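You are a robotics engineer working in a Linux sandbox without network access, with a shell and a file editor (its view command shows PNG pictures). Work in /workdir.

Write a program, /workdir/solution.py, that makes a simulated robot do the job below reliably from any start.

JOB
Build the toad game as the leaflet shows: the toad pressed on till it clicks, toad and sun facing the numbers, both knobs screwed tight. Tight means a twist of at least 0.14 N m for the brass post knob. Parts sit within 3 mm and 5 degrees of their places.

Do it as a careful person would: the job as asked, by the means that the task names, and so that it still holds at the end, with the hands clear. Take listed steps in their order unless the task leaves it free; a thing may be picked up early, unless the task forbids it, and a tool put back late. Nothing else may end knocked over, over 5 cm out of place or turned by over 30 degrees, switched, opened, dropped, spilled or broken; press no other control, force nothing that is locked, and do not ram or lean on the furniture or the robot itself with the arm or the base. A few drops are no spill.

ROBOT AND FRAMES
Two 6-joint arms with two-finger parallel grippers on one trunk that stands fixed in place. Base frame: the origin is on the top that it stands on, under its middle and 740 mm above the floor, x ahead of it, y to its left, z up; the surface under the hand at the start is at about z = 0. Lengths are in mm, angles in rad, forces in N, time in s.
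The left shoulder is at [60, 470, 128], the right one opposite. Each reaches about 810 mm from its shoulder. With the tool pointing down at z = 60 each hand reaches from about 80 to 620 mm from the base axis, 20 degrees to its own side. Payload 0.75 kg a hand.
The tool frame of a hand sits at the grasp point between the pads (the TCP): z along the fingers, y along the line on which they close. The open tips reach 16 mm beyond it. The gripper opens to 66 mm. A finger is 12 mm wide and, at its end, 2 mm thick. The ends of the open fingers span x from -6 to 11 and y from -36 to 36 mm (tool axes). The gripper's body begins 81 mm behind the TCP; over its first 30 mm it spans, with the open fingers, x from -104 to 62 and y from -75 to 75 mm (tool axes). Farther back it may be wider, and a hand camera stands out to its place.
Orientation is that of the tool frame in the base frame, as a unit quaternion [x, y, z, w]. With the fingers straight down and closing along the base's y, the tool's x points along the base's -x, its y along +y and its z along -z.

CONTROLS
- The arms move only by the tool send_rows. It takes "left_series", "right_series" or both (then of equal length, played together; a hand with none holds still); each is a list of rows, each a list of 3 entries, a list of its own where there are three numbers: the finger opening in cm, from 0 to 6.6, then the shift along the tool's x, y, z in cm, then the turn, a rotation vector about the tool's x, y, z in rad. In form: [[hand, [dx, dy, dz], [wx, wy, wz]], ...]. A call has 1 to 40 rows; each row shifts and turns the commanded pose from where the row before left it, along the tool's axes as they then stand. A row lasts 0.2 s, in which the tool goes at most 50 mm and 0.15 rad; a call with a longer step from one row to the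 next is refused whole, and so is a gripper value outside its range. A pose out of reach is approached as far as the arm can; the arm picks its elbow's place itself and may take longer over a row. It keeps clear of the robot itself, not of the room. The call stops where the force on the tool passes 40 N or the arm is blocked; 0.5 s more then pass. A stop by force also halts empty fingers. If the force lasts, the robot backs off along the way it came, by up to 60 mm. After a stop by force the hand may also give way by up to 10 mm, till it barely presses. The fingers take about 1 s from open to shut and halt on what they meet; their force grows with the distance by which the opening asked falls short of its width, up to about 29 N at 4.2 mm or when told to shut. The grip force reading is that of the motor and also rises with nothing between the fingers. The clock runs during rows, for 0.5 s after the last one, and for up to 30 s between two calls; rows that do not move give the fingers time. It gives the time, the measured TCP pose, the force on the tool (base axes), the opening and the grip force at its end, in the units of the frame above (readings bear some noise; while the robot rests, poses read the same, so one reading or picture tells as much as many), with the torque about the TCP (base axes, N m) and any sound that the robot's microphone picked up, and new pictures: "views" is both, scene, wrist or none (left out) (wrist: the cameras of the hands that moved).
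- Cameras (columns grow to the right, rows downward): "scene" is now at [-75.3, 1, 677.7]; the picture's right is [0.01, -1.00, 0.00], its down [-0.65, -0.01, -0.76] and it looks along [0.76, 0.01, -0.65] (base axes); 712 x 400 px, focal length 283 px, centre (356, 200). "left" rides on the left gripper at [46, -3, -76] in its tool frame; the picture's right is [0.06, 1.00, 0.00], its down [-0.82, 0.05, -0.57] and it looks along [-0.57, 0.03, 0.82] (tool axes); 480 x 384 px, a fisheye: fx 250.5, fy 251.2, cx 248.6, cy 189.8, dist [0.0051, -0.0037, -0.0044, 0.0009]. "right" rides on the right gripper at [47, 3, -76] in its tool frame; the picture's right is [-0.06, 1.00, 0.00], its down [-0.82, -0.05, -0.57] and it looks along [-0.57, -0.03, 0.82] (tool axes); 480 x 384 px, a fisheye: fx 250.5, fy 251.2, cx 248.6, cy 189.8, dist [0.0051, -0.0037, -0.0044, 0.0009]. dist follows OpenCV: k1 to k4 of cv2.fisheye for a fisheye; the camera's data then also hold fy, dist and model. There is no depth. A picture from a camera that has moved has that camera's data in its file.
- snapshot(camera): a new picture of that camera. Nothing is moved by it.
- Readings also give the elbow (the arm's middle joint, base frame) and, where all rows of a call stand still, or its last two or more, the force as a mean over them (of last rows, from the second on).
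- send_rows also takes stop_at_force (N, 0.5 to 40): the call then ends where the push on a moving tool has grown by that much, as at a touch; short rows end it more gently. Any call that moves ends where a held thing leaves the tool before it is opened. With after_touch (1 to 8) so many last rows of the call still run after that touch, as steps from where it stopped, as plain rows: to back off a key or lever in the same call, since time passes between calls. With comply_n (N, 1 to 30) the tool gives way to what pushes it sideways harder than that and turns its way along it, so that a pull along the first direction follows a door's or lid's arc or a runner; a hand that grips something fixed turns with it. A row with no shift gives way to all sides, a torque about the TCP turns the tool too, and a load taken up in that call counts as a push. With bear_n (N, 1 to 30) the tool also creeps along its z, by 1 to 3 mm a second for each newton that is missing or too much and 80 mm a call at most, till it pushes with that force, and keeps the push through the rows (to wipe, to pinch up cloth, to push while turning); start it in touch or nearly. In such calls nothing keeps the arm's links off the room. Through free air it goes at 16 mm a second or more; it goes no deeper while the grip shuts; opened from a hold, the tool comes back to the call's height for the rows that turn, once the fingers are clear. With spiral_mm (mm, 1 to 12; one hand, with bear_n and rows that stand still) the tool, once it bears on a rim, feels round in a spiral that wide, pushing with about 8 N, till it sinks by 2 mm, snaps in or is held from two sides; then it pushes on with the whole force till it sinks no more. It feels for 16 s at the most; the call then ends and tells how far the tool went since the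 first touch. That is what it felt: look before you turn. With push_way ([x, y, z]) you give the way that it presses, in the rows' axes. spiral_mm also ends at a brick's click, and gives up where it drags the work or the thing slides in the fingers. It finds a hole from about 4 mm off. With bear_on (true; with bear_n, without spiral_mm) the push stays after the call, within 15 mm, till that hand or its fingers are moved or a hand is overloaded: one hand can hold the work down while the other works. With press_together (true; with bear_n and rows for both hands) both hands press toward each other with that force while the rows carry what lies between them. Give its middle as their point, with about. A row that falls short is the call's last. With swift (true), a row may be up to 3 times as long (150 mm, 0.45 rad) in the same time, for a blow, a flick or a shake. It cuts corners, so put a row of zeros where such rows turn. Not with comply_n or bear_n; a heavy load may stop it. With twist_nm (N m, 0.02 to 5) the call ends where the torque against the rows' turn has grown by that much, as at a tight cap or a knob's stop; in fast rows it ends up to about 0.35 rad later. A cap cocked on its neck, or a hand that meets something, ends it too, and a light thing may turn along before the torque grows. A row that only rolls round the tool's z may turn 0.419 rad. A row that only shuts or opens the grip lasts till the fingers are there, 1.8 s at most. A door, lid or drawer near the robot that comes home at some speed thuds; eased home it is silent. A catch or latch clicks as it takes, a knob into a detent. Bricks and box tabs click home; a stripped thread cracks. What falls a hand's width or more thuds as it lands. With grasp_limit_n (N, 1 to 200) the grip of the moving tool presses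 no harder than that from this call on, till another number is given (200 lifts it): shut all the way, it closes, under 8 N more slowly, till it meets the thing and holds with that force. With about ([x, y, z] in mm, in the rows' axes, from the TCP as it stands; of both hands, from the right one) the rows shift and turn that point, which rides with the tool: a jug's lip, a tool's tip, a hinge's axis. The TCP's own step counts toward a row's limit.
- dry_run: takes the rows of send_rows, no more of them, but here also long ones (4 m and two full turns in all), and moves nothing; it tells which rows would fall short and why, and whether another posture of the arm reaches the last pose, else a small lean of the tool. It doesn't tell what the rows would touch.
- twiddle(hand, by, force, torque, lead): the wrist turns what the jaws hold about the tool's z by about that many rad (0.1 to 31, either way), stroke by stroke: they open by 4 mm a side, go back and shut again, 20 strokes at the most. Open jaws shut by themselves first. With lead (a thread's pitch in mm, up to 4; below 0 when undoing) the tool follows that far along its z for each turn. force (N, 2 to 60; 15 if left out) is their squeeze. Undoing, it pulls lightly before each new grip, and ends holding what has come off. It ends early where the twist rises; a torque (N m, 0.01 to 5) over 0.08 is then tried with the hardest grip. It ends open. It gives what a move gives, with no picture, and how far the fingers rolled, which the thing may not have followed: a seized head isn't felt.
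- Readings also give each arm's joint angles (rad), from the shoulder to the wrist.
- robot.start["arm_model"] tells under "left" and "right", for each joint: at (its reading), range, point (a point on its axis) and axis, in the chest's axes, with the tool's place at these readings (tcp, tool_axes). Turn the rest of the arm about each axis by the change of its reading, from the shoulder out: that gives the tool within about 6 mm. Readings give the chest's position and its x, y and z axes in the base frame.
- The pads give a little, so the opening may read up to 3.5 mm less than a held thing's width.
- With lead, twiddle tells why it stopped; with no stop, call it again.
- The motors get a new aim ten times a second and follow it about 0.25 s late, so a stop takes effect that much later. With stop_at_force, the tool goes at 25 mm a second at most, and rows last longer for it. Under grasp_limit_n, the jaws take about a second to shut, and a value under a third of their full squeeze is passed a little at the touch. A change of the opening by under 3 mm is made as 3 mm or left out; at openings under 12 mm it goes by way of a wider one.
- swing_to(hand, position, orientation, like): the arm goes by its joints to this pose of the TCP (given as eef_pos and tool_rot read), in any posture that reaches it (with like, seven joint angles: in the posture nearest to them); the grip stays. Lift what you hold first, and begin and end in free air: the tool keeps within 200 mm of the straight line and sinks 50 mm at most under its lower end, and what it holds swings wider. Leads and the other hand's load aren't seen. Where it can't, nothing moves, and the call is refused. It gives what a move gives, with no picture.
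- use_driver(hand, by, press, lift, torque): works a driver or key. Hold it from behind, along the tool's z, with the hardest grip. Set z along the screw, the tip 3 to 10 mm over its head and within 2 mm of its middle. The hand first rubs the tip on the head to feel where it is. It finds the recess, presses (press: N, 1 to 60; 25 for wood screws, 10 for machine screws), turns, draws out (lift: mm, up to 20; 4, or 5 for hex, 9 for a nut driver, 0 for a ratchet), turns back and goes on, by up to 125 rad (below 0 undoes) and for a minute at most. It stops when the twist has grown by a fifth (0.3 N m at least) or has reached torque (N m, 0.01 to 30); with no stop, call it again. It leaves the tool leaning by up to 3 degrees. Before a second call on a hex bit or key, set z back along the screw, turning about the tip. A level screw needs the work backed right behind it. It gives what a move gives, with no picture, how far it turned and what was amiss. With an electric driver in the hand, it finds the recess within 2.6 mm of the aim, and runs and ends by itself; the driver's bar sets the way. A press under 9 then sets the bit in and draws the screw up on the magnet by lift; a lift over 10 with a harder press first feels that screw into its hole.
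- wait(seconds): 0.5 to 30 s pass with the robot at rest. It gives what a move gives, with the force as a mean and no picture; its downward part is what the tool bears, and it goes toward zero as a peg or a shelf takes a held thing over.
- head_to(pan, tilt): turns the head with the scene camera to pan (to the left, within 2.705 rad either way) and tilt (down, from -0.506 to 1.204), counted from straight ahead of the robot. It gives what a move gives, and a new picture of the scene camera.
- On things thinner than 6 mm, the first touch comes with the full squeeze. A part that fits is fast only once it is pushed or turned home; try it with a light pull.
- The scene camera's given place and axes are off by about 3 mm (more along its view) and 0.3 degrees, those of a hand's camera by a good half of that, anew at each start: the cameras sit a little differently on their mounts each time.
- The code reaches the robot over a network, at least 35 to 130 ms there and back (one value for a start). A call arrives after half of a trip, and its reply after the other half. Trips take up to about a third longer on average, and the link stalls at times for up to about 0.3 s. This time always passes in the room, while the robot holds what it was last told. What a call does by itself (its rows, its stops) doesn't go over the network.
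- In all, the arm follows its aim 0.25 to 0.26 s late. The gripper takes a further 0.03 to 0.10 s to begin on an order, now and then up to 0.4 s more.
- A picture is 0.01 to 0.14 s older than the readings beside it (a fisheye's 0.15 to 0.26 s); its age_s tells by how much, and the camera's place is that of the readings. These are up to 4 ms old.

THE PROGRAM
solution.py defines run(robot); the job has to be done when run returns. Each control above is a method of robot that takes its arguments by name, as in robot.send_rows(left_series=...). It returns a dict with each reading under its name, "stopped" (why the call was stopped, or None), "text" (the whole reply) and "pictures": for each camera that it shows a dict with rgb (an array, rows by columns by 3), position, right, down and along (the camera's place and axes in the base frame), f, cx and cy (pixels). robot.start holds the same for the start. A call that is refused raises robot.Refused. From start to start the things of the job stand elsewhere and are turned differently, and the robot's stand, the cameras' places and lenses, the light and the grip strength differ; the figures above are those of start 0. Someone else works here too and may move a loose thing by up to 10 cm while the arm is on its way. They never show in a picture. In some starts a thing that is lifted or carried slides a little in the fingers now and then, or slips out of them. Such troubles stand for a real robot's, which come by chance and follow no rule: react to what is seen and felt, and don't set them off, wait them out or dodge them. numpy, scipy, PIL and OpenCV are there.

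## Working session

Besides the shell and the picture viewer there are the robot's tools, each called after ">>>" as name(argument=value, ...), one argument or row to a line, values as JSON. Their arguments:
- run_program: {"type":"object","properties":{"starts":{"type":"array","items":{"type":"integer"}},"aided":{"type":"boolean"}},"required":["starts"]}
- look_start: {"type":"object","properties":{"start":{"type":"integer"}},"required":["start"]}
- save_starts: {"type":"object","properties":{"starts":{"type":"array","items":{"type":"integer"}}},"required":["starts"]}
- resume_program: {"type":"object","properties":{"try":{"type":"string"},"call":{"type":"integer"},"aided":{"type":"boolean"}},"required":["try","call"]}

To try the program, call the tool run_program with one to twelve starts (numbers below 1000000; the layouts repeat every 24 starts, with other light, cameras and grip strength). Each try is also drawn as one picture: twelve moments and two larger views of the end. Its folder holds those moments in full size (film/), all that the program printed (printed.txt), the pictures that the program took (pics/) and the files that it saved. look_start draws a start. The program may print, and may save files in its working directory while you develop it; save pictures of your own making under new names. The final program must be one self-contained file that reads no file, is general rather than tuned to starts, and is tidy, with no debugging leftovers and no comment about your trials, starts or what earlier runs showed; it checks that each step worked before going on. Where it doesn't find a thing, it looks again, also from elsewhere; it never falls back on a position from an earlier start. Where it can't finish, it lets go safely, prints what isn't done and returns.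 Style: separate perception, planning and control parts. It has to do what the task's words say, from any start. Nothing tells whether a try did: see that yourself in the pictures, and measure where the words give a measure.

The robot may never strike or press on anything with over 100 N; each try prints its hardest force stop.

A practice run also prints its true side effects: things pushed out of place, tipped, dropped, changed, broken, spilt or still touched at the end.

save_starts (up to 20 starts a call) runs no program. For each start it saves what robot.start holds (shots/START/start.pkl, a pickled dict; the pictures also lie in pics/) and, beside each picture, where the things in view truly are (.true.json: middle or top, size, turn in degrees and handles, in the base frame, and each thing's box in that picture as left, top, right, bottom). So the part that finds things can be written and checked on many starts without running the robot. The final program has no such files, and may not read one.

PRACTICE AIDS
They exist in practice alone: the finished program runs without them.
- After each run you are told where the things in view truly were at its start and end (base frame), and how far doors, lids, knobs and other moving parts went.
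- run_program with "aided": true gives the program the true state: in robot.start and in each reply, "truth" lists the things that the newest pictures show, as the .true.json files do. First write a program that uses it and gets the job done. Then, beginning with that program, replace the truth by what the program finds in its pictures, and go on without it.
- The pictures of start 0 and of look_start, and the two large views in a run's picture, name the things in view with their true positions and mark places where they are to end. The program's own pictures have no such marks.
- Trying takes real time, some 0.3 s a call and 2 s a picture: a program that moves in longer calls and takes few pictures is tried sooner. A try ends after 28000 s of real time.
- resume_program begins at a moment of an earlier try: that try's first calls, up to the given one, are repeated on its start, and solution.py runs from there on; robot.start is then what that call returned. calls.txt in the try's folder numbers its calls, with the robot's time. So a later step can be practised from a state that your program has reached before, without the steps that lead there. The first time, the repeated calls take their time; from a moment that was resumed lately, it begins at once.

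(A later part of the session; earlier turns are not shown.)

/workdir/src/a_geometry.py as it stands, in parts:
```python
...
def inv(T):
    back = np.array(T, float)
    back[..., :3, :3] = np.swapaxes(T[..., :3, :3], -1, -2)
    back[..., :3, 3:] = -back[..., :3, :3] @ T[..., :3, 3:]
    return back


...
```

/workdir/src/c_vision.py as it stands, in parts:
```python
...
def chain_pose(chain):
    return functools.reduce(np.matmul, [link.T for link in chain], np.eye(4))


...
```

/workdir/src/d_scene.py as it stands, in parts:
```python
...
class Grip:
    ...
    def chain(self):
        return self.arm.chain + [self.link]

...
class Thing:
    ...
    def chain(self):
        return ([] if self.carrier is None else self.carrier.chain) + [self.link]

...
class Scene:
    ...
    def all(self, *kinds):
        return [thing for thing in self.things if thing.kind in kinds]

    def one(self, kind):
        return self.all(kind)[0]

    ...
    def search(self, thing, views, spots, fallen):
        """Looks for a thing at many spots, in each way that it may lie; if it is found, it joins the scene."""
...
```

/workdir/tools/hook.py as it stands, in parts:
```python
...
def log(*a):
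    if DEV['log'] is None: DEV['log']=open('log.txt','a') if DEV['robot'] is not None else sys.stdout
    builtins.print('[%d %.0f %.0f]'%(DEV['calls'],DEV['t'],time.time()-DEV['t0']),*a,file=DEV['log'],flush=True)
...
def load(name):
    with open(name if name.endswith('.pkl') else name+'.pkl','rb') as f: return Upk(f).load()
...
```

```bash
cd /workdir && grep -n "def mark" -A12 tools/hook.py | cut -c1-200; cat > /tmp/dk.py <<'E'
exec(open('/workdir/tools/mv.py').read())
for r in sorted(glob.glob('/workdir/runs/06[012]_*')):
    out=[]
    for f in sorted(glob.glob(r+'/c*.pkl'),key=lambda f:int(f.split('/c')[-1][:-4])):
        try: J=load(f[:-4])
        except Exception as e: continue
        J=J[0] if isinstance(J,(tuple,list)) else J
        sc=J.scene if hasattr(J,'scene') else None
        if sc is None or not sc.all('deck') or not sc.one('deck').link.pinned: continue
        d=sc.one('deck').link.T; w=[t for t in sc.all('wheel') if t.link.pinned]
        out.append('%s%.1f,%.1f'%('w' if w else '',d[0,3],d[1,3]))
    print(r[-12:],' '.join(out))
E
python3 /tmp/dk.py 2>&1 | tail -22
```

```text
103:def mark(J): dump('c%d'%DEV['calls'],J); log('CHECKPOINT')
104-PICS=[]
105-def shot(v,label='',thing=None,size=None):
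106-    im=draw(v,2,items=[i for i in v.items if isinstance(i,Thing) and i.kind!='leaflet']); cv2.putText(im,'%d %s'%(DEV['calls'],label),(4,16),0,0.55,(0,255,0),1); cv2.imwrite('v%03d.png'%DEV['calls
107-DEPTH={'divider':48,'deck':48,'toad':12,'wheel':10,'bridge':9,'sun board':40,'side board':40,'knob':12.5}
108-
109-def MS(spot,th):
110-    d=spot.misses(th); return 'x %.1f..%.1f y %.1f..%.1f z %.1f..%.1f'%tuple(np.c_[d.min(0),d.max(0)].ravel())
111-def G2(g): return 'pad%s lean%.0f w%.0f'%(np.round(apply(g.pose,PAD)).astype(int),math.degrees(math.acos(np.clip(-g.pose[2,2],-1,1))),g.width)
112-CUR={}
113-def verbose():
114-    G['print']=lambda *a:(log('PRINT',*a),sys.stdout.write('[%d] '%DEV['calls']+' '.join(map(str,a))+'\n'))
115-    wrap_method(Router,'route',lambda r,s,*a:log('ROUTE',s.thing.kind,r.hold.arm.side,r.way,'%.1f'%r.cost,G2(r.hold.grasp),P(r.target),r.taker and G2(r.taker.grasp)))
060_start231 w0.3,-0.6 w-0.0,-0.9
061_start238 -0.0,0.0 -0.2,-0.4 -0.5,-0.4 w0.1,-1.1 w0.1,-1.0 w0.1,-0.7 w0.2,-1.0 w-0.2,-1.0 w0.4,-1.0 w0.5,-0.8 w-0.1,-0.0
061_start250 0.0,-0.0 0.3,-0.8 0.8,-0.5 w0.5,-1.0 w1.1,-1.0 w0.9,-1.1 w0.8,-1.1 w0.9,-1.0 w1.0,-0.8 w0.8,-0.7 w0.4,-0.6
061_start252 0.0,0.0 0.0,0.0 0.7,-0.6 w0.9,-0.9 w0.9,-1.0 w0.7,-1.0 w0.8,-0.9 w0.9,-0.9 w1.0,-0.9 w0.2,-0.9 w0.5,-0.2
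061_start255 -0.0,-0.0 0.4,-0.2 0.6,-0.8 w0.3,-1.0 w0.2,-1.0 w0.3,-1.0 w0.2,-0.8 w0.1,-0.7 w0.4,-0.9 w0.0,-0.5 w0.5,-0.5
061_start258 -0.0,0.0 -0.0,-0.8 0.7,-0.6 w0.2,-1.0 w0.4,-0.8 w0.4,-0.9 w0.4,-1.0 w0.4,-0.9 w0.2,-0.8 w0.2,0.0 w0.6,-0.6
061_start261 0.0,-0.0 0.1,-0.3 -0.3,-0.5 w0.9,-1.1 w1.0,-1.0 w0.3,-0.8 w0.3,-0.8
062_start264 0.0,0.0 0.8,-0.2 0.6,-0.5 w0.9,-1.0 w1.0,-0.9 w0.7,-1.0 w0.6,-0.9 w0.9,-0.9 w1.1,-0.9 w0.4,-0.8 w0.7,-0.6
062_start269 -0.0,0.0 0.4,-0.2 0.9,-0.9 w-0.8,-1.1 w-0.8,-1.1 w-0.6,-0.8 w-0.5,-0.9 w-0.8,-0.8 w-0.3,-0.7 w-0.2,-0.5 w-0.5,-0.5
062_start275 -0.0,0.0 -0.0,0.0 -0.6,-0.0 w0.8,-1.0 w0.9,-0.8 w-0.4,-1.0 w-0.2,-0.9 w-0.1,-0.8 w0.2,-1.1 w0.1,-0.6 w-0.4,-0.6
062_start282 0.0,-0.0 0.7,-0.2 0.5,-0.5 w0.4,-1.1 w0.5,-1.1 w-0.2,-1.0 w0.3,-1.0 w0.0,-0.7 w0.4,-1.0 w0.3,-0.9 w-0.3,-1.0
062_start285 -0.0,-0.0 0.0,0.1 -0.6,-0.7 w0.8,-1.1 w1.0,-1.1 w0.6,-1.0 w0.6,-1.0 w0.8,-1.0 w1.0,-1.1 w0.8,-0.8 w0.9,-0.4
062_start286 0.0,-0.0 -0.3,-0.2 -0.7,-0.2 w0.6,-1.0 w0.8,-0.9 w0.2,-1.0 w0.6,-0.9 w0.5,-0.9 w0.8,-0.9 w0.6,-0.7 w0.1,-0.1
```

```bash
cd /workdir && for r in runs/06[012]_* runs/05[6-9]_*; do n=$(grep -n "heard: snap" $r/log.txt 2>/dev/null | head -1 | cut -d: -f1); [ -z "$n" ] && continue; echo "== $r"; sed -n "$((n-4)),$((n+3))p" $r/log.txt | grep -E "REPLY|bear|press|Trouble" | sed 's/\["[a-z]* joints allow[^"]*",//' | cut -c1-210; done 2>&1 | head -90; grep -l "did not click" runs/*/log.txt
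```

```text
== runs/061_start238
[695 981 1479] REPLY send_rows None |  'heard: snap']
== runs/061_start250
[550 887 1333] REPLY send_rows None |  'heard: snap']
== runs/061_start252
[515 824 1183] REPLY send_rows None |  'heard: snap']
== runs/061_start255
[570 897 1290] REPLY send_rows None |  'heard: snap']
== runs/061_start258
[516 781 1141] REPLY send_rows None |  'heard: snap']
== runs/061_start261
[538 762 1081] REPLY send_rows None |  'heard: snap']
== runs/062_start264
[481 752 1113] REPLY send_rows None |  'heard: snap']
== runs/062_start269
[581 888 1502] REPLY send_rows None |  'heard: snap']
== runs/062_start275
[490 700 1075] REPLY swing_to None | ['heard: snap']
== runs/062_start282
[598 856 1348] REPLY send_rows None |  'heard: snap']
== runs/062_start285
[552 787 1241] REPLY send_rows None |  'heard: snap']
== runs/062_start286
[509 803 1261] REPLY send_rows None |  'heard: snap']
== runs/057_start216
[517 762 1171] REPLY swing_to None | ['heard: snap']
== runs/057_start222
[576 857 1334] REPLY send_rows None |  'heard: snap']
== runs/057_start227
[469 710 1113] REPLY send_rows None |  'heard: snap']
== runs/057_start230
[545 802 1250] REPLY send_rows None |  'heard: snap']
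== runs/057_start231
[522 817 1304] REPLY send_rows None |  'heard: snap']
== runs/057_start237
[532 781 1225] REPLY send_rows None |  'heard: snap']
runs/053_start200/log.txt
```

```bash
cd /workdir && cat > /tmp/pm.py <<'E'
import cv2,glob,sys,numpy as np
run=sys.argv[1]; cols=int(sys.argv[2]); w=int(sys.argv[3]); fs=glob.glob(f'/workdir/runs/{run}/pics/*.png'); num=lambda f:int(f.split('/')[-1].split('_')[0])
sel=[]
for a in sys.argv[4:]:
    lo,hi=map(int,a.split('-')) if '-' in a else (int(a),int(a)); sel+=sorted((f for f in fs if lo<=num(f)<=hi),key=num)
ims=[]
for f in sel:
    im=cv2.resize((255*(cv2.imread(f)/255.)**0.8).astype(np.uint8),(w,w*4//5),interpolation=cv2.INTER_AREA); cv2.putText(im,f.split('/')[-1][:-4],(4,16),0,0.55,(0,255,0),2); ims.append(im)
while len(ims)%cols: ims.append(ims[0]*0)
cv2.imwrite('/workdir/view/a.png',np.vstack([np.hstack(ims[i:i+cols]) for i in range(0,len(ims),cols)])); print(len(sel))
E
python3 /tmp/pm.py 063_start1001 3 480 635-680; sed -n '632,672p' runs/063_start1001/calls.txt | awk '{printf "%s:%s:%s ",$1,$2,$4}'
```

```text
8
632:1007.3:swing_to 633:1008.4:send_rows 634:1010.0:send_rows 635:1011.2:wait 636:1011.4:snapshot 637:1012.8:send_rows 638:1021.6:send_rows 639:1024.5:send_rows 640:1025.6:wait 641:1025.7:snapshot 642:1027.4:send_rows 643:1028.6:wait 644:1028.7:snapshot 645:1030.4:send_rows 646:1031.3:swing_to 647:1032.2:swing_to 648:1033.1:swing_to 649:1034.4:send_rows 650:1035.8:send_rows 651:1037.0:wait 652:1037.1:snapshot 653:1041.5:send_rows 654:1042.4:swing_to 655:1043.6:wait 656:1043.7:snapshot 657:1045.3:send_rows 658:1050.0:send_rows 659:1051.2:wait 660:1051.3:snapshot 661:1057.4:send_rows 662:1058.5:wait 663:1058.7:snapshot 664:1062.8:send_rows 665:1063.7:swing_to 666:1064.5:swing_to 667:1065.4:swing_to 668:1066.3:swing_to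 669:1067.4:wait 670:1067.6:snapshot 671:1068.7:wait 672:1068.9:snapshot 
```

View /workdir/view/a.png

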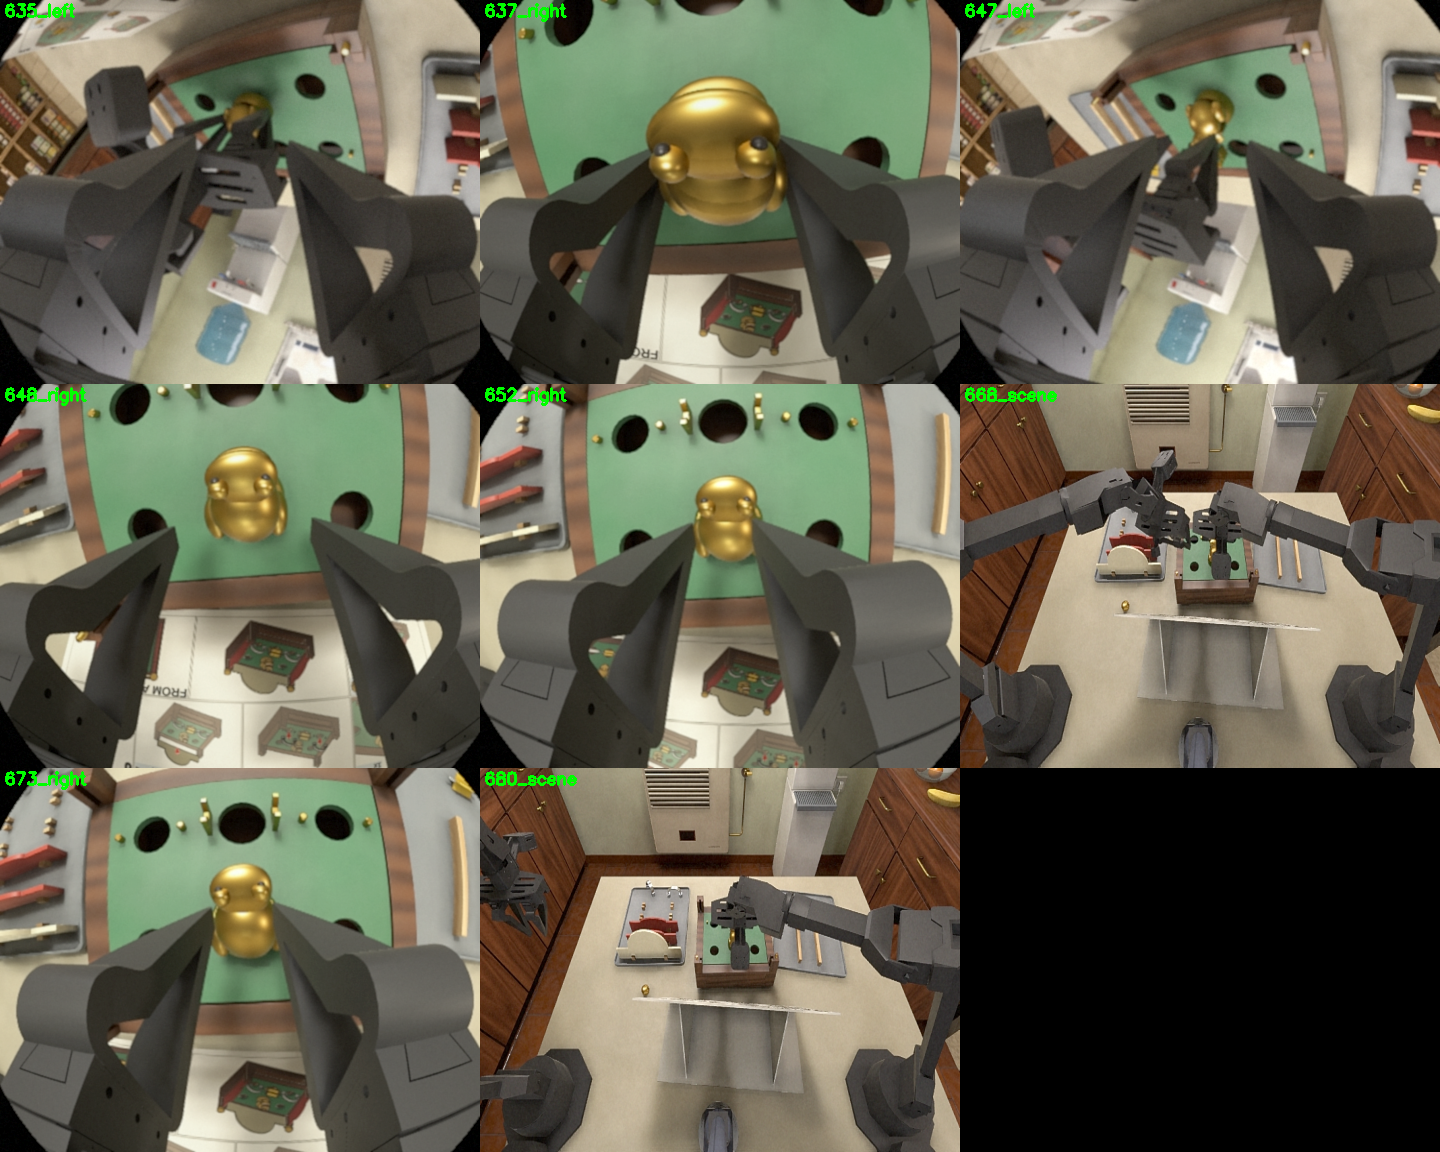

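```bash
cd /workdir && n=$(grep -n "did not click" runs/053_start200/log.txt | head -1 | cut -d: -f1); sed -n "$((n-16)),$((n+14))p" runs/053_start200/log.txt | cut -c1-260; grep -n "press_toad\|bear\|press_post" tools/hook.py | cut -c1-260
```

```text
[470 799 2037] lowered (3.81 -0.03 -4.98 | 0.38 0.32 0.16) [-1.9 -1.2  7.7]
[474 802 2046] watch x -0.0..-0.0 y -2.0..-2.0 z 10.7..11.3 | x -0.6..-0.5 y -2.1..-2.0 z 10.4..10.6 [0.72 0.95]
[482 811 2062] watch x 0.4..0.6 y 1.2..1.4 z 16.1..16.2 | x 0.6..0.8 y 1.2..1.3 z 16.4..16.5 [0.73 0.95]
[483 811 2065] slow swing 2.0
[487 816 2072] lowered (1.47 1.63 -1.00 | 0.03 -0.14 -0.00) [ 0.7 -0.6  0.6]
[491 819 2080] watch x -1.7..-1.7 y -0.1..-0.1 z 6.3..6.4 | x -1.5..-1.5 y -0.3..-0.2 z 5.2..5.6 [0.74 0.95]
[492 819 2083] slow swing 1.8
[495 824 2089] lowered (2.62 0.51 -3.19 | -0.01 0.17 0.13) [-0.4 -1.4  7.4]
[495 824 2089] INSERTED toad x -0.7..-0.6 y -1.5..-1.4 z 1.3..1.5
[501 829 2098] watch x -0.7..-0.6 y -1.5..-1.4 z 1.3..1.5 | x -0.4..0.1 y -0.1..0.3 z 1.1..1.7 [0.75 0.96]
[501 829 2099] sight toad True [0.75 0.96] (394.2 -45.4 67.6 | 0.6 -0.3 93.4) x -0.5..0.2 y -0.2..0.4 z 1.0..1.8
[501 829 2099]   true cabinet [417.0, -41.0, 59.0] 93.0 0 [0.0, 117.0] believed (423.6 -43.2 0.0 | -0.0 -0.0 92.6) [424. -43.  58.]
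[501 829 2099]   true toad [392.0, -42.0, 96.0] 94.0 0 [67.0, 124.0] believed (394.3 -45.2 66.1 | -0.0 -0.1 92.7) [397. -45.  94.]
[509 843 2120] slow swing 1.6
[512 852 2140] REPLY send_rows stopped in row 14 (right hand): the force on the tool passed its limit at 45 N (the readings are from after the stop); the commanded pose is now the measured one | ["right joints allow a turn about the tool's z of: [4.712, -1.222
[514 856 2152] REPLY send_rows stopped in row 14 (right hand): the force on the tool passed its limit at 44 N (the readings are from after the stop); the commanded pose is now the measured one | ["right joints allow a turn about the tool's z of: [4.712, -1.222
[517 860 2158] PRINT Trouble: the toad did not click.
[519 861 2161] table [('cabinet', 0.95), ('deck tray', 0.94), ('leaflet', 0.86), ('board tray', 0.94)]
[526 872 2176] REPLY send_rows None | ["right joints allow a turn about the tool's z of: [4.887, -1.047]", 'heard: snap', 'stops so far: 2, the hardest at 45 N']
[529 876 2182] ===== build_in wheel
[529 876 2182] CHECKPOINT
[531 878 2185] table [('cabinet', 0.94), ('deck tray', 0.94), ('leaflet', 0.87), ('board tray', 0.94)]
[531 878 2185] ROUTE wheel right fit 4.0 pad[ 0  0 13] lean20 w22 (468.6 -40.3 72.8 | 0.0 0.0 -87.5) None
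[535 885 2194] sight wheel True [0.85 0.95] (587.9 -327.3 5.0 | -0.0 0.0 149.9) 
[538 889 2199] sight wheel True [0.87 0.95] (587.2 -326.0 5.0 | -0.0 0.0 149.3) 
[541 894 2203] fingers 0 [19.0]
[544 896 2210] sight wheel True [0.9  0.96] (586.8 -325.9 26.9 | 0.4 -0.6 149.5) 
[544 896 2210] ROUTE wheel right fit 2.1 pad[ 0  0 14] lean20 w19 (468.6 -42.1 72.8 | -0.0 0.0 -87.3) None
[548 909 2229] sight wheel True [0.88 0.93] (469.0 -42.8 109.4 | 0.2 1.1 -86.6) 
[554 926 2262] in hand (0.91 -0.06 0.51 | 0.00 -0.42 -0.01)
[554 926 2263] sight wheel True [0.82 0.93] (469.3 -41.7 107.9 | 0.3 -0.1 -86.4) 
```

```bash
cd /workdir && cat > /tmp/tp.py <<'E'
exec(open('/workdir/tools/mv.py').read())
import re
for r in sorted(glob.glob('/workdir/runs/05[3-9]_*')+glob.glob('/workdir/runs/06[012]_*')):
    try: L=open(r+'/log.txt').read().splitlines()
    except: continue
    snaps=[int(l[1:].split()[0]) for l in L if 'heard: snap' in l]
    f24=[int(l[1:].split()[0]) for l in L if re.search(r'fingers 24 ',l)]
    if not snaps: continue
    vs=sorted(int(f.split('/v')[-1][:-4]) for f in glob.glob(r+'/v*.pkl'))
    for a in [x for x in f24 if snaps[0]-45<x<snaps[0]]:
        n=next((v for v in vs if v>a),None)
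        try: v=load(r+'/v%03d'%n)
        except Exception as e: print(r,e); continue
        toad=[i for i in v.items if isinstance(i,Thing) and i.kind=='toad'][0]
        T=inv(toad.T)@chain_pose(v.chain[:-1])
        calls=[l.split() for l in open(r+'/calls.txt')]
        print(r[-12:],'view',n,'snap +%d'%(snaps[0]-n),'tool z in toad',np.round(T[:3,2],2),'x',np.round(T[:3,0],2),'side','L' if v.chain[0].T[1,3]>0 else 'R',[c[3][:4] for c in calls[n:snaps[0]]][:14])
E
python3 /tmp/tp.py 2>&1 | cut -c1-220
```

```text
(no output)
```

```bash
cd /workdir && cat > /tmp/tp.py <<'E'
exec(open('/workdir/tools/mv.py').read())
for r in sorted(glob.glob('/workdir/runs/05[3-9]_*')+glob.glob('/workdir/runs/06[012]_*')):
    try: L=open(r+'/log.txt').read().splitlines()
    except: continue
    snaps=[int(l[1:].split()[0]) for l in L if 'heard: snap' in l]
    if not snaps: continue
    vs=sorted(int(f.split('/v')[-1][:-4]) for f in glob.glob(r+'/v*.pkl'))
    calls=[l.split() for l in open(r+'/calls.txt')]
    for n in [v for v in vs if snaps[0]-26<v<snaps[0]]:
        try: v=load(r+'/v%03d'%n)
        except Exception as e: print(r,e); continue
        if len(v.chain)<5: continue
        toad=[i for i in v.items if isinstance(i,Thing) and i.kind=='toad'][0]
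        T=inv(toad.T)@chain_pose(v.chain[:-1])
        if toad.held or not 70<T[2,3]<95 or abs(T[0,3])>8: continue
        ts=[float(c[1]) for c in calls]
        print(r[-12:],'view',n,'snap +%d'%(snaps[0]-n),'tcp',np.round(T[:3,3]),'z',np.round(T[:3,2],2),'x',np.round(T[:3,0],2),'L' if v.chain[0].T[1,3]>0 else 'R',' '.join('%s%.0f'%(calls[k][3][:2],ts[k]-ts[k-1]) for k in range(n,min(snaps[0],n+13))))
E
python3 /tmp/tp.py 2>&1 | cut -c1-200
```

```text
053_start195 view 564 snap +9 tcp [ 2. 21. 73.] z [ 0.   -0.42 -0.91] x [-0.01  0.91 -0.42] R se3 se2 wa1 sn0 se2 sw1 sw1 sw1 se3
053_start195 view 568 snap +5 tcp [-0.  4. 91.] z [-0.   -0.5  -0.86] x [ 0.01  0.86 -0.5 ] R se2 sw1 sw1 sw1 se3
053_start199 view 503 snap +4 tcp [-2.  9. 89.] z [ 0.01 -0.51 -0.86] x [-0.01 -0.86  0.51] R se3 sw1 sw1 se3
053_start200 view 501 snap +25 tcp [-3. 21. 72.] z [ 0.05 -0.35 -0.94] x [ 0.   -0.94  0.35] R se3 se2 wa1 sn0 se2 sw1 se3 sw2 se3 se1 se4 sw1 se4
053_start200 view 505 snap +21 tcp [-2. 11. 89.] z [ 0.01 -0.5  -0.86] x [ 0.   -0.86  0.5 ] R se2 sw1 se3 sw2 se3 se1 se4 sw1 se4 sw1 se1 se2 wa1
053_start200 view 523 snap +3 tcp [ 1. 10. 86.] z [ 0.   -0.5  -0.86] x [-0.   -0.86  0.5 ] R se2 sw1 se3
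053_start203 view 489 snap +7 tcp [-2. 21. 71.] z [ 0.02 -0.39 -0.92] x [-0.12  0.91 -0.39] R se3 sw1 se2 se2 wa1 sn0 se2
053_start203 view 493 snap +3 tcp [-1.  6. 94.] z [ 0.01 -0.5  -0.86] x [ 0.    0.86 -0.5 ] R wa1 sn0 se2
053_start205 view 563 snap +7 tcp [ 1. 18. 74.] z [ 0.02 -0.38 -0.93] x [-0.02  0.92 -0.38] R se3 se2 wa1 sn0 se2 sw1 se3
053_start205 view 567 snap +3 tcp [ 1.  4. 92.] z [ 0.01 -0.5  -0.87] x [-0.    0.87 -0.5 ] R se2 sw1 se3
053_start212 view 540 snap +9 tcp [ 3. 21. 73.] z [-0.03 -0.34 -0.94] x [-0.04 -0.94  0.34] R se4 se2 wa1 sn0 se2 sw1 sw1 sw1 se3
053_start212 view 544 snap +5 tcp [ 1. 10. 89.] z [ 0.   -0.51 -0.86] x [-0.01 -0.86  0.51] R se2 sw1 sw1 sw1 se3
057_start222 view 573 snap +3 tcp [ 1. 10. 90.] z [-0.01 -0.51 -0.86] x [ 0.   -0.86  0.51] L se2 sw1 se3
057_start227 view 460 snap +9 tcp [ 2. 22. 75.] z [-0.03 -0.41 -0.91] x [-0.08  0.91 -0.41] R se3 se1 wa1 sn0 se2 sw1 sw1 sw1 se3
057_start227 view 464 snap +5 tcp [-0.  6. 92.] z [ 0.   -0.5  -0.87] x [-0.    0.87 -0.5 ] R se2 sw1 sw1 sw1 se3
057_start230 view 536 snap +9 tcp [ 1. 12. 75.] z [ 0.02 -0.23 -0.97] x [-0.02  0.97 -0.23] R se3 se2 wa1 sn0 se2 sw1 sw1 sw1 se3
057_start230 view 540 snap +5 tcp [ 2.  3. 91.] z [ 0.   -0.34 -0.94] x [ 0.01  0.94 -0.34] R se2 sw1 sw1 sw1 se3
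057_start231 view 512 snap +10 tcp [ 1. 22. 70.] z [-0.02 -0.35 -0.93] x [-0.04 -0.93  0.36] L sn0 se3 se2 wa1 sn0 se2 sw1 sw1 sw1 se2
057_start231 view 517 snap +5 tcp [ 1. 11. 87.] z [-0.01 -0.5  -0.87] x [-0.01 -0.87  0.5 ] L se2 sw1 sw1 sw1 se2
057_start237 view 527 snap +5 tcp [-2. 10. 86.] z [-0.   -0.5  -0.86] x [-0.   -0.86  0.5 ] R se2 sw1 sw1 sw1 se3
061_start238 view 686 snap +9 tcp [ 0. 19. 75.] z [ 0.01 -0.39 -0.92] x [-0.04  0.92 -0.39] R se3 se2 wa1 sn0 se2 sw1 sw1 sw1 se3
061_start238 view 690 snap +5 tcp [-1.  6. 92.] z [ 0.01 -0.5  -0.87] x [ 0.    0.87 -0.5 ] R se2 sw1 sw1 sw1 se3
061_start250 view 543 snap +7 tcp [ 0. 33. 71.] z [ 0.04 -0.54 -0.84] x [ 0.05 -0.84  0.54] R se3 se7 se4 wa1 sn0 se2 se3
061_start250 view 548 snap +2 tcp [ 2.  5. 87.] z [-0.   -0.5  -0.87] x [ 0.    0.87 -0.5 ] L se2 se3
061_start252 view 507 snap +8 tcp [-1. 22. 77.] z [ 0.05 -0.37 -0.93] x [-0.01 -0.93  0.37] R se3 se1 wa1 sn0 se2 sw1 sw1 se3
061_start252 view 511 snap +4 tcp [-1. 10. 88.] z [ 0.01 -0.5  -0.87] x [-0.   -0.87  0.5 ] R se2 sw1 sw1 se3
061_start255 view 565 snap +5 tcp [ 0.  9. 88.] z [-0.   -0.51 -0.86] x [-0.   -0.86  0.51] L se2 sw1 sw1 sw1 se3
061_start258 view 513 snap +3 tcp [-0.  5. 89.] z [-0.   -0.5  -0.87] x [ 0.    0.87 -0.5 ] L se2 sw1 se3
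061_start261 view 530 snap +8 tcp [ 1. 21. 73.] z [ 0.01 -0.33 -0.94] x [ 0.01 -0.94  0.33] R se3 se1 wa1 sn0 se2 sw1 sw1 se3
061_start261 view 534 snap +4 tcp [-1. 11. 89.] z [ 0.   -0.51 -0.86] x [-0.   -0.86  0.51] R se2 sw1 sw1 se3
062_start264 view 474 snap +7 tcp [ 2. 21. 72.] z [-0.02 -0.43 -0.9 ] x [-0.09  0.9  -0.43] R se3 se2 wa1 sn0 se2 sw1 se3
062_start264 view 478 snap +3 tcp [ 0.  5. 92.] z [ 0.   -0.5  -0.86] x [ 0.    0.86 -0.5 ] R se2 sw1 se3
062_start269 view 577 snap +4 tcp [-1.  3. 87.] z [ 0.01 -0.34 -0.94] x [ 0.01  0.94 -0.34] L se2 sw1 sw1 se3
062_start282 view 591 snap +7 tcp [ 0. 32. 72.] z [ 0.06 -0.52 -0.85] x [ 0.01 -0.85  0.52] R se3 se7 se5 wa1 sn0 se3 se3
062_start282 view 596 snap +2 tcp [ 0.  5. 88.] z [-0.01 -0.5  -0.86] x [ 0.    0.86 -0.5 ] L se3 se3
062_start285 view 543 snap +9 tcp [ 1. 26. 71.] z [ 0.   -0.39 -0.92] x [-0.02 -0.92  0.39] R se3 se1 wa1 sn0 se2 sw1 sw1 sw1 se3
062_start285 view 547 snap +5 tcp [-0. 11. 87.] z [ 0.01 -0.5  -0.86] x [ 0.   -0.86  0.5 ] R se2 sw1 sw1 sw1 se3
062_start286 view 502 snap +7 tcp [-1. 17. 72.] z [ 0.02 -0.36 -0.93] x [-0.03  0.93 -0.36] R se3 se2 wa1 sn0 se3 sw1 se3
062_start286 view 506 snap +3 tcp [-1.  7. 90.] z [ 0.01 -0.5  -0.87] x [-0.    0.87 -0.5 ] R se3 sw1 se3
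```

```bash
cd /workdir && for r in 1002 1006; do ls runs/063_start$r/pics | grep png | sed 's/.png//; s/_left/L/; s/_right/R/; s/_scene/S/' | sort -n | tr '\n' ' ' | grep -o "1[0-9][0-9][0-9][LRS].*" | cut -c1-1000; echo; done
```

```text
1000L 1003R 1008L 1010R 1014L 1016R 1023L 1025R 1036L 1038R 1048L 1050R 1053L 1056R 1059R 1063L 1065R 1072L 1075R 1082L 1084R 1096S 1102R 1105R 1124S 1128R 1131R 1135R 1138R 1146R 1150R 1154L 1158L 1163L 1165R 1175L 1177R 1184L 1186R 1198S 1201R 1204L 1217R 1220R 1226R 1230R 1233L 1236L 1241L 1243R 1249L 1251R 1263R 1277R 1287R 1296R 1306R 1315R 1324R 1334R 1348R 1363S 1367R 1370R 1378R 1384L 1387L 1401L 1405R 1418L 1421L 1430L 1433L 1436R 1439R 1444L 1446R 1455L 1457R 1463L 1465R 1468L 1470R 1477L 1479R 1482L 1485R 1488R 1490L 1492R 1500L 1502R 1509L 1511R 1516L 1518R 1525L 1527R 1540L 1552L 1561L 1572L 1581L 1589L 1597L 1607L 1622L 

1006L 1008R 1014L 1016R 1022L 1024R 1031L 1033R 1043S 1046R 1049L 1062R 1065R 1071R 1076R 1079L 1083L 1086L 1088R 1095L 1097R 1111R 1125R 1135R 1146R 1156R 1166R 1175R 1184R 1197R 1211S 1215L 1218L 1225L 1228L 1232R 1235R 1239L 1241R 1249L 1251R 1259L 1261R 1273L 1286L 1296L 1305L 1313L 1321L 1329L 1339L 1354L 
```

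```bash
cd /workdir && python3 /tmp/pm.py 063_start1002 5 300 1146-1263
```

```text
24
```

View /workdir/view/a.png

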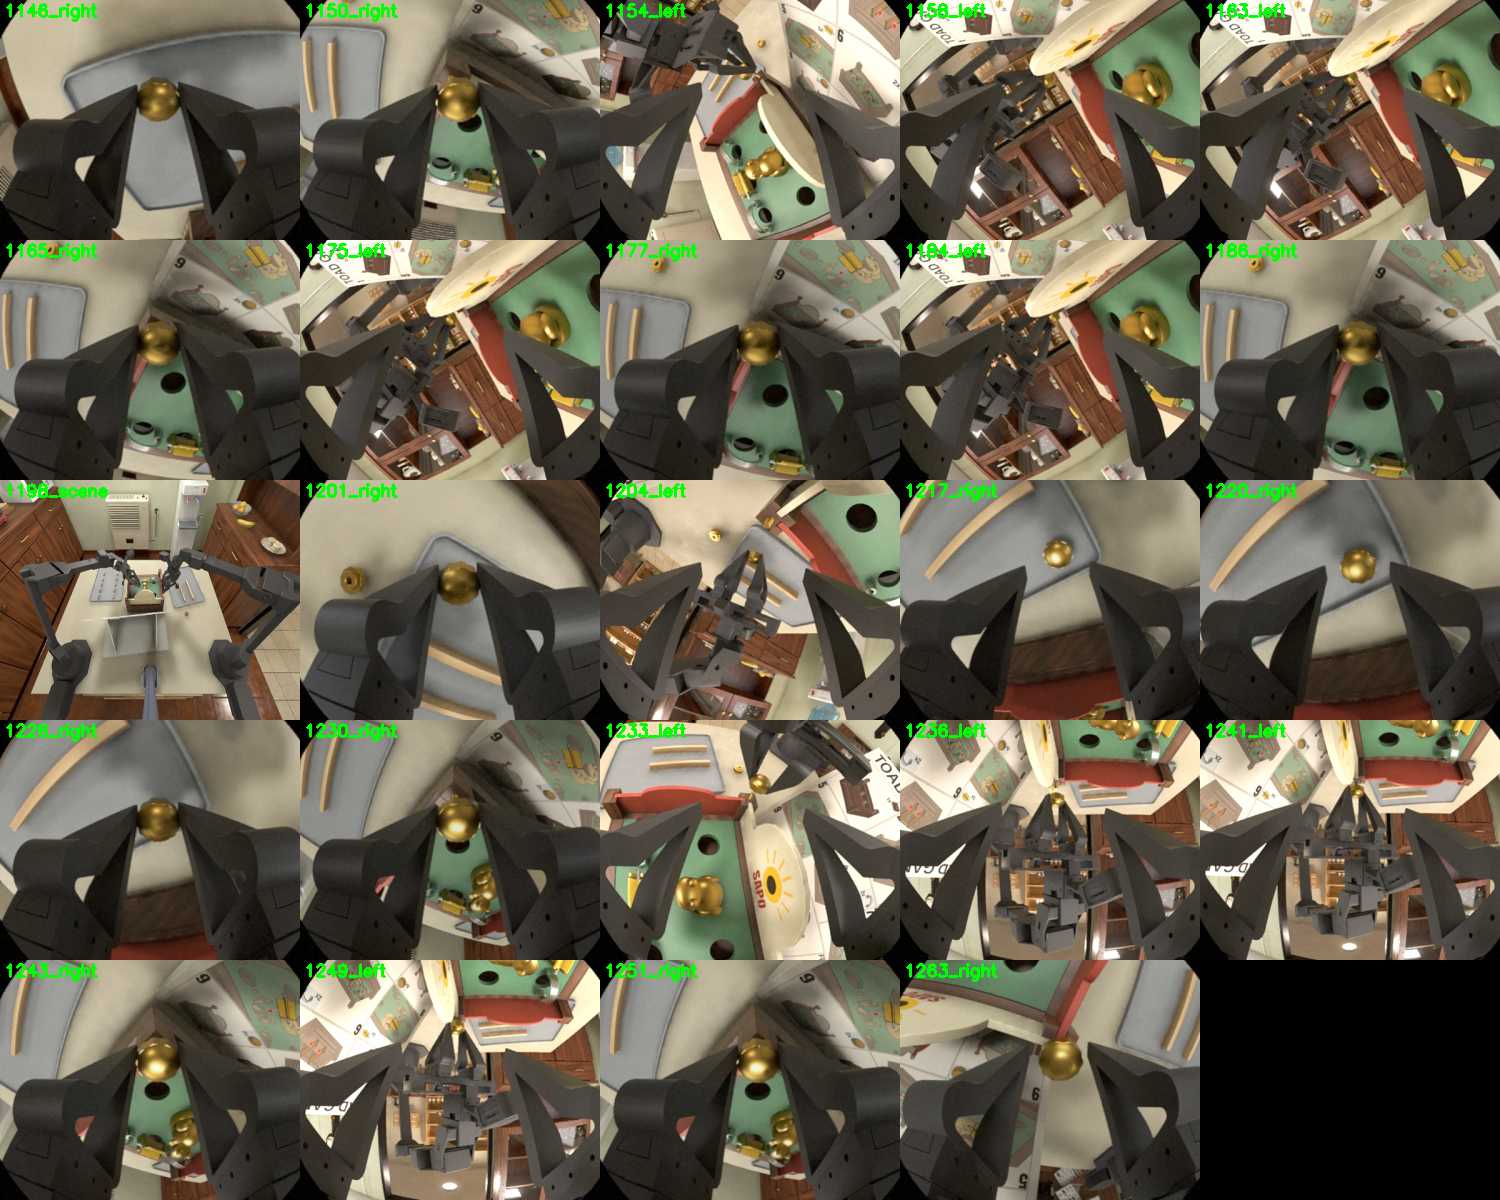

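```bash
cd /workdir && ls runs/063_start1003/pics | grep png | sed 's/.png//; s/_left/L/; s/_right/R/; s/_scene/S/' | sort -n | tr '\n' ' ' | grep -o "8[0-9][0-9][LRS].*" | cut -c1-700
```

```text
804L 806R 814L 815R 816S 820L 823L 829L 834L 838R 841R 849L 851R 858L 860R 875L 876R 877S 881L 884L 890L 896L 899R 902R 906L 908R 915L 917R 932L 933R 934S 939L 942L 948L 955S 956S 960L 963L 967L 970L 978L 983R 987R 1000R 1004L 1007L 1012L 1014R 1021L 1023R 1036L 1037R 1038S 1042L 1045L 1051L 1055L 1059R 1062R 1066L 1068R 1073L 1075R 1083L 1085R 1097L 1107L 1118L 1127L 1137L 1146L 1154L 1163L 1180L 1196S 1200R 1203R 1211R 1214R 1218L 1221L 1225L 1227R 1235L 1237R 1249R 1261R 1271R 1281R 1289R 1298R 1306R 1315R 1329R 
```

```bash
cd /workdir && python3 /tmp/pm.py 063_start1003 4 360 939-983
```

```text
11
```

View /workdir/view/a.png

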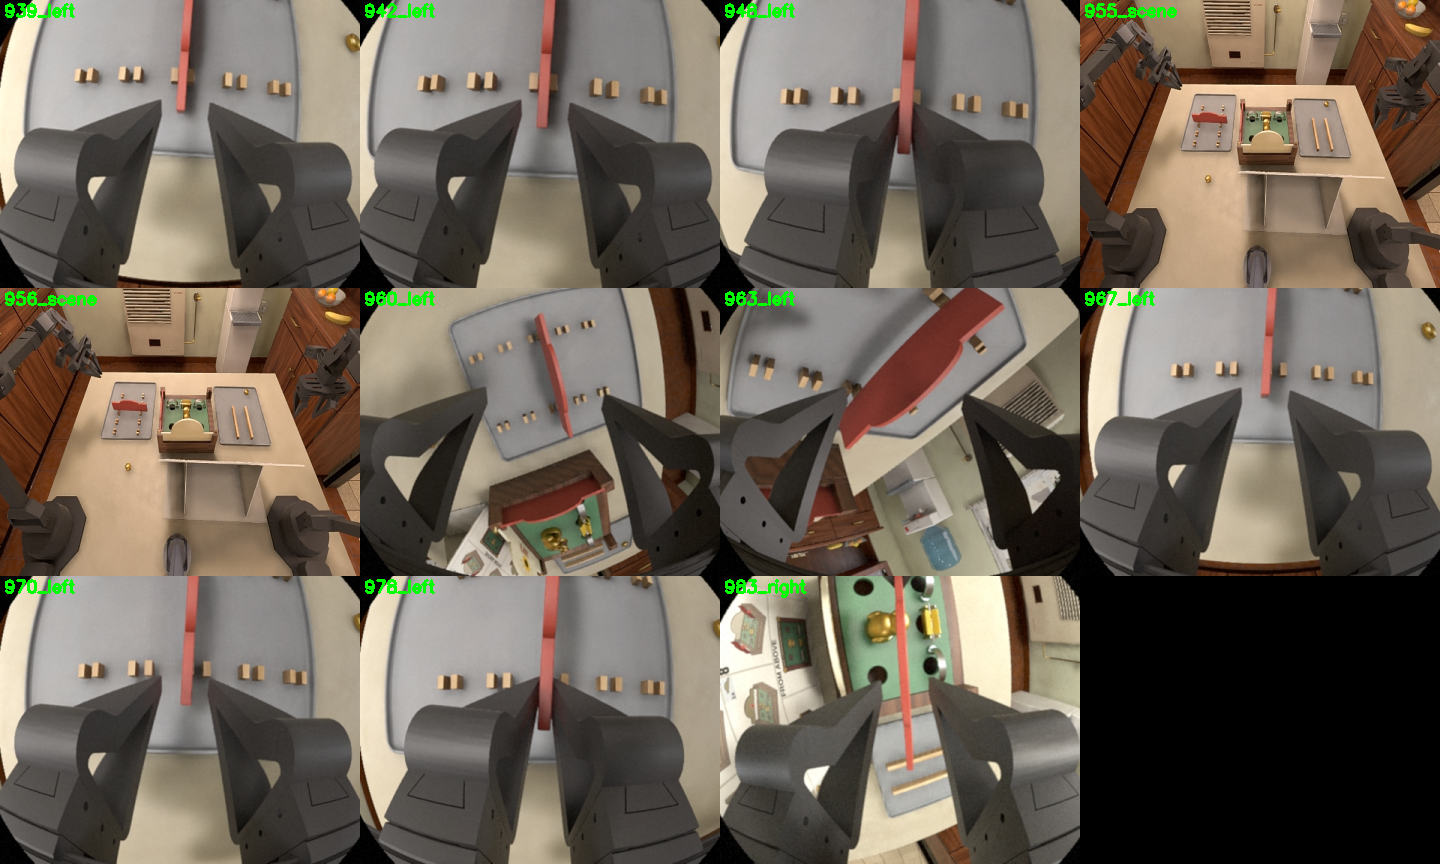

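```bash
cd /workdir && grep -n -B4 "slipped out" runs/*/log.txt | grep -v "true " | cut -c1-230 | head -60; sed -n '915,926p' runs/063_start1003/calls.txt | tr '\n' ';'
```

```text
runs/051_start154/log.txt-308-[759 1095 1574] sight sun board True [0.93 0.85] (424.0 362.5 6.6 | 7.4 0.4 83.3) 
runs/051_start154/log.txt-309-[760 1096 1575] settle miss left 2.5 [ 0.5 -0.3  2.4] [0.6 0.3 2.5] q [ 0.13  0.23  1.62  0.27  1.42 -1.59] dq [ 3.  0. -9. -5.  9.  8.] bias [-1.  1. -2. -1.  4.  3.]
runs/051_start154/log.txt-310-[762 1098 1577] sight sun board True [0.94 0.91] (424.1 363.1 7.3 | 7.5 0.5 83.2) 
runs/051_start154/log.txt-311-[767 1103 1581] fingers 0 [5.0]
runs/051_start154/log.txt:312:[769 1105 1583] PRINT Trouble: the sun board slipped out of the left hand.
--
runs/057_start227/log.txt-369-[897 1237 1987] fingers 0 [4.9]
runs/057_start227/log.txt-370-[900 1239 1992] sight side board True [0.93 1.  ] (393.0 304.6 27.8 | 0.4 -1.7 89.6) 
runs/057_start227/log.txt-371-[900 1239 1992] ROUTE side board left hand over 8.7 pad[76  0 26] lean32 w5 (399.7 -90.6 174.4 | -20.8 -0.4 85.5) pad[ 0  0 41] lean15 w6
runs/057_start227/log.txt-372-[901 1242 1997] REPLY send_rows stopped in row 7 (left hand): the held thing left the tool; the commanded pose is now the measured one | ["left joints allow a turn about the tool's z of: [4.538, -1.39
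runs/057_start227/log.txt:373:[901 1242 1997] PRINT Trouble: the side board slipped out of the left hand.
--
runs/059_start231/log.txt-65-[1270 1894 590] lowered (2.81 -2.20 -2.35 | 0.23 0.02 -0.37) [ 3.1  1.5 -6. ]
runs/059_start231/log.txt-66-[1270 1894 590] INSERTED knob x 2.1..2.1 y -3.8..-3.8 z 3.0..3.0
runs/059_start231/log.txt-67-[1273 1902 614] slow follow rise 6.1 [  2.9   2.7 -15.8]
runs/059_start231/log.txt-68-[1274 1904 619] REPLY send_rows stopped in row 4 (right hand): the held thing left the tool; the commanded pose is now the measured one | ["right joints allow a turn about the tool's z of: [1.745, -4.1
runs/059_start231/log.txt:69:[1274 1904 619] PRINT Trouble: the knob slipped out of the right hand.
--
runs/061_start238/log.txt-193-[552 746 1130] settle miss left 3.8 [-0.2 -0.8  3.7] [-0.9  2.1  1.8] q [ 1.07  0.53  1.24 -0.2   1.07 -2.53] dq [ 1. -9.  5. -0. -8.  0.] bias [-2. -2. -1. -1.  3.  2.]
runs/061_start238/log.txt-194-[554 748 1131] sight knob True [0.9  0.95] (369.2 -7.4 66.0 | -0.1 0.0 59.9) 
runs/061_start238/log.txt-195-[556 750 1134] fingers 0 [25.7]
runs/061_start238/log.txt-196-[557 752 1136] REPLY send_rows stopped in row 4 (left hand): the held thing left the tool; the commanded pose is now the measured one | ["left joints allow a turn about the tool's z of: [0.349, -5.585
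runs/061_start238/log.txt:197:[557 752 1136] PRINT Trouble: the knob slipped out of the left hand.
915 1388.1 s wait;916 1388.2 s snapshot;917 1401.1 s send_rows;918 1407.3 s send_rows;919 1408.4 s wait;920 1408.5 s snapshot;921 1410.0 s send_rows;922 1411.1 s wait;923 1411.2 s snapshot;924 1412.8 s send_rows;925 1413.6 s swing_to;926 1414.4 s swing_to;
```

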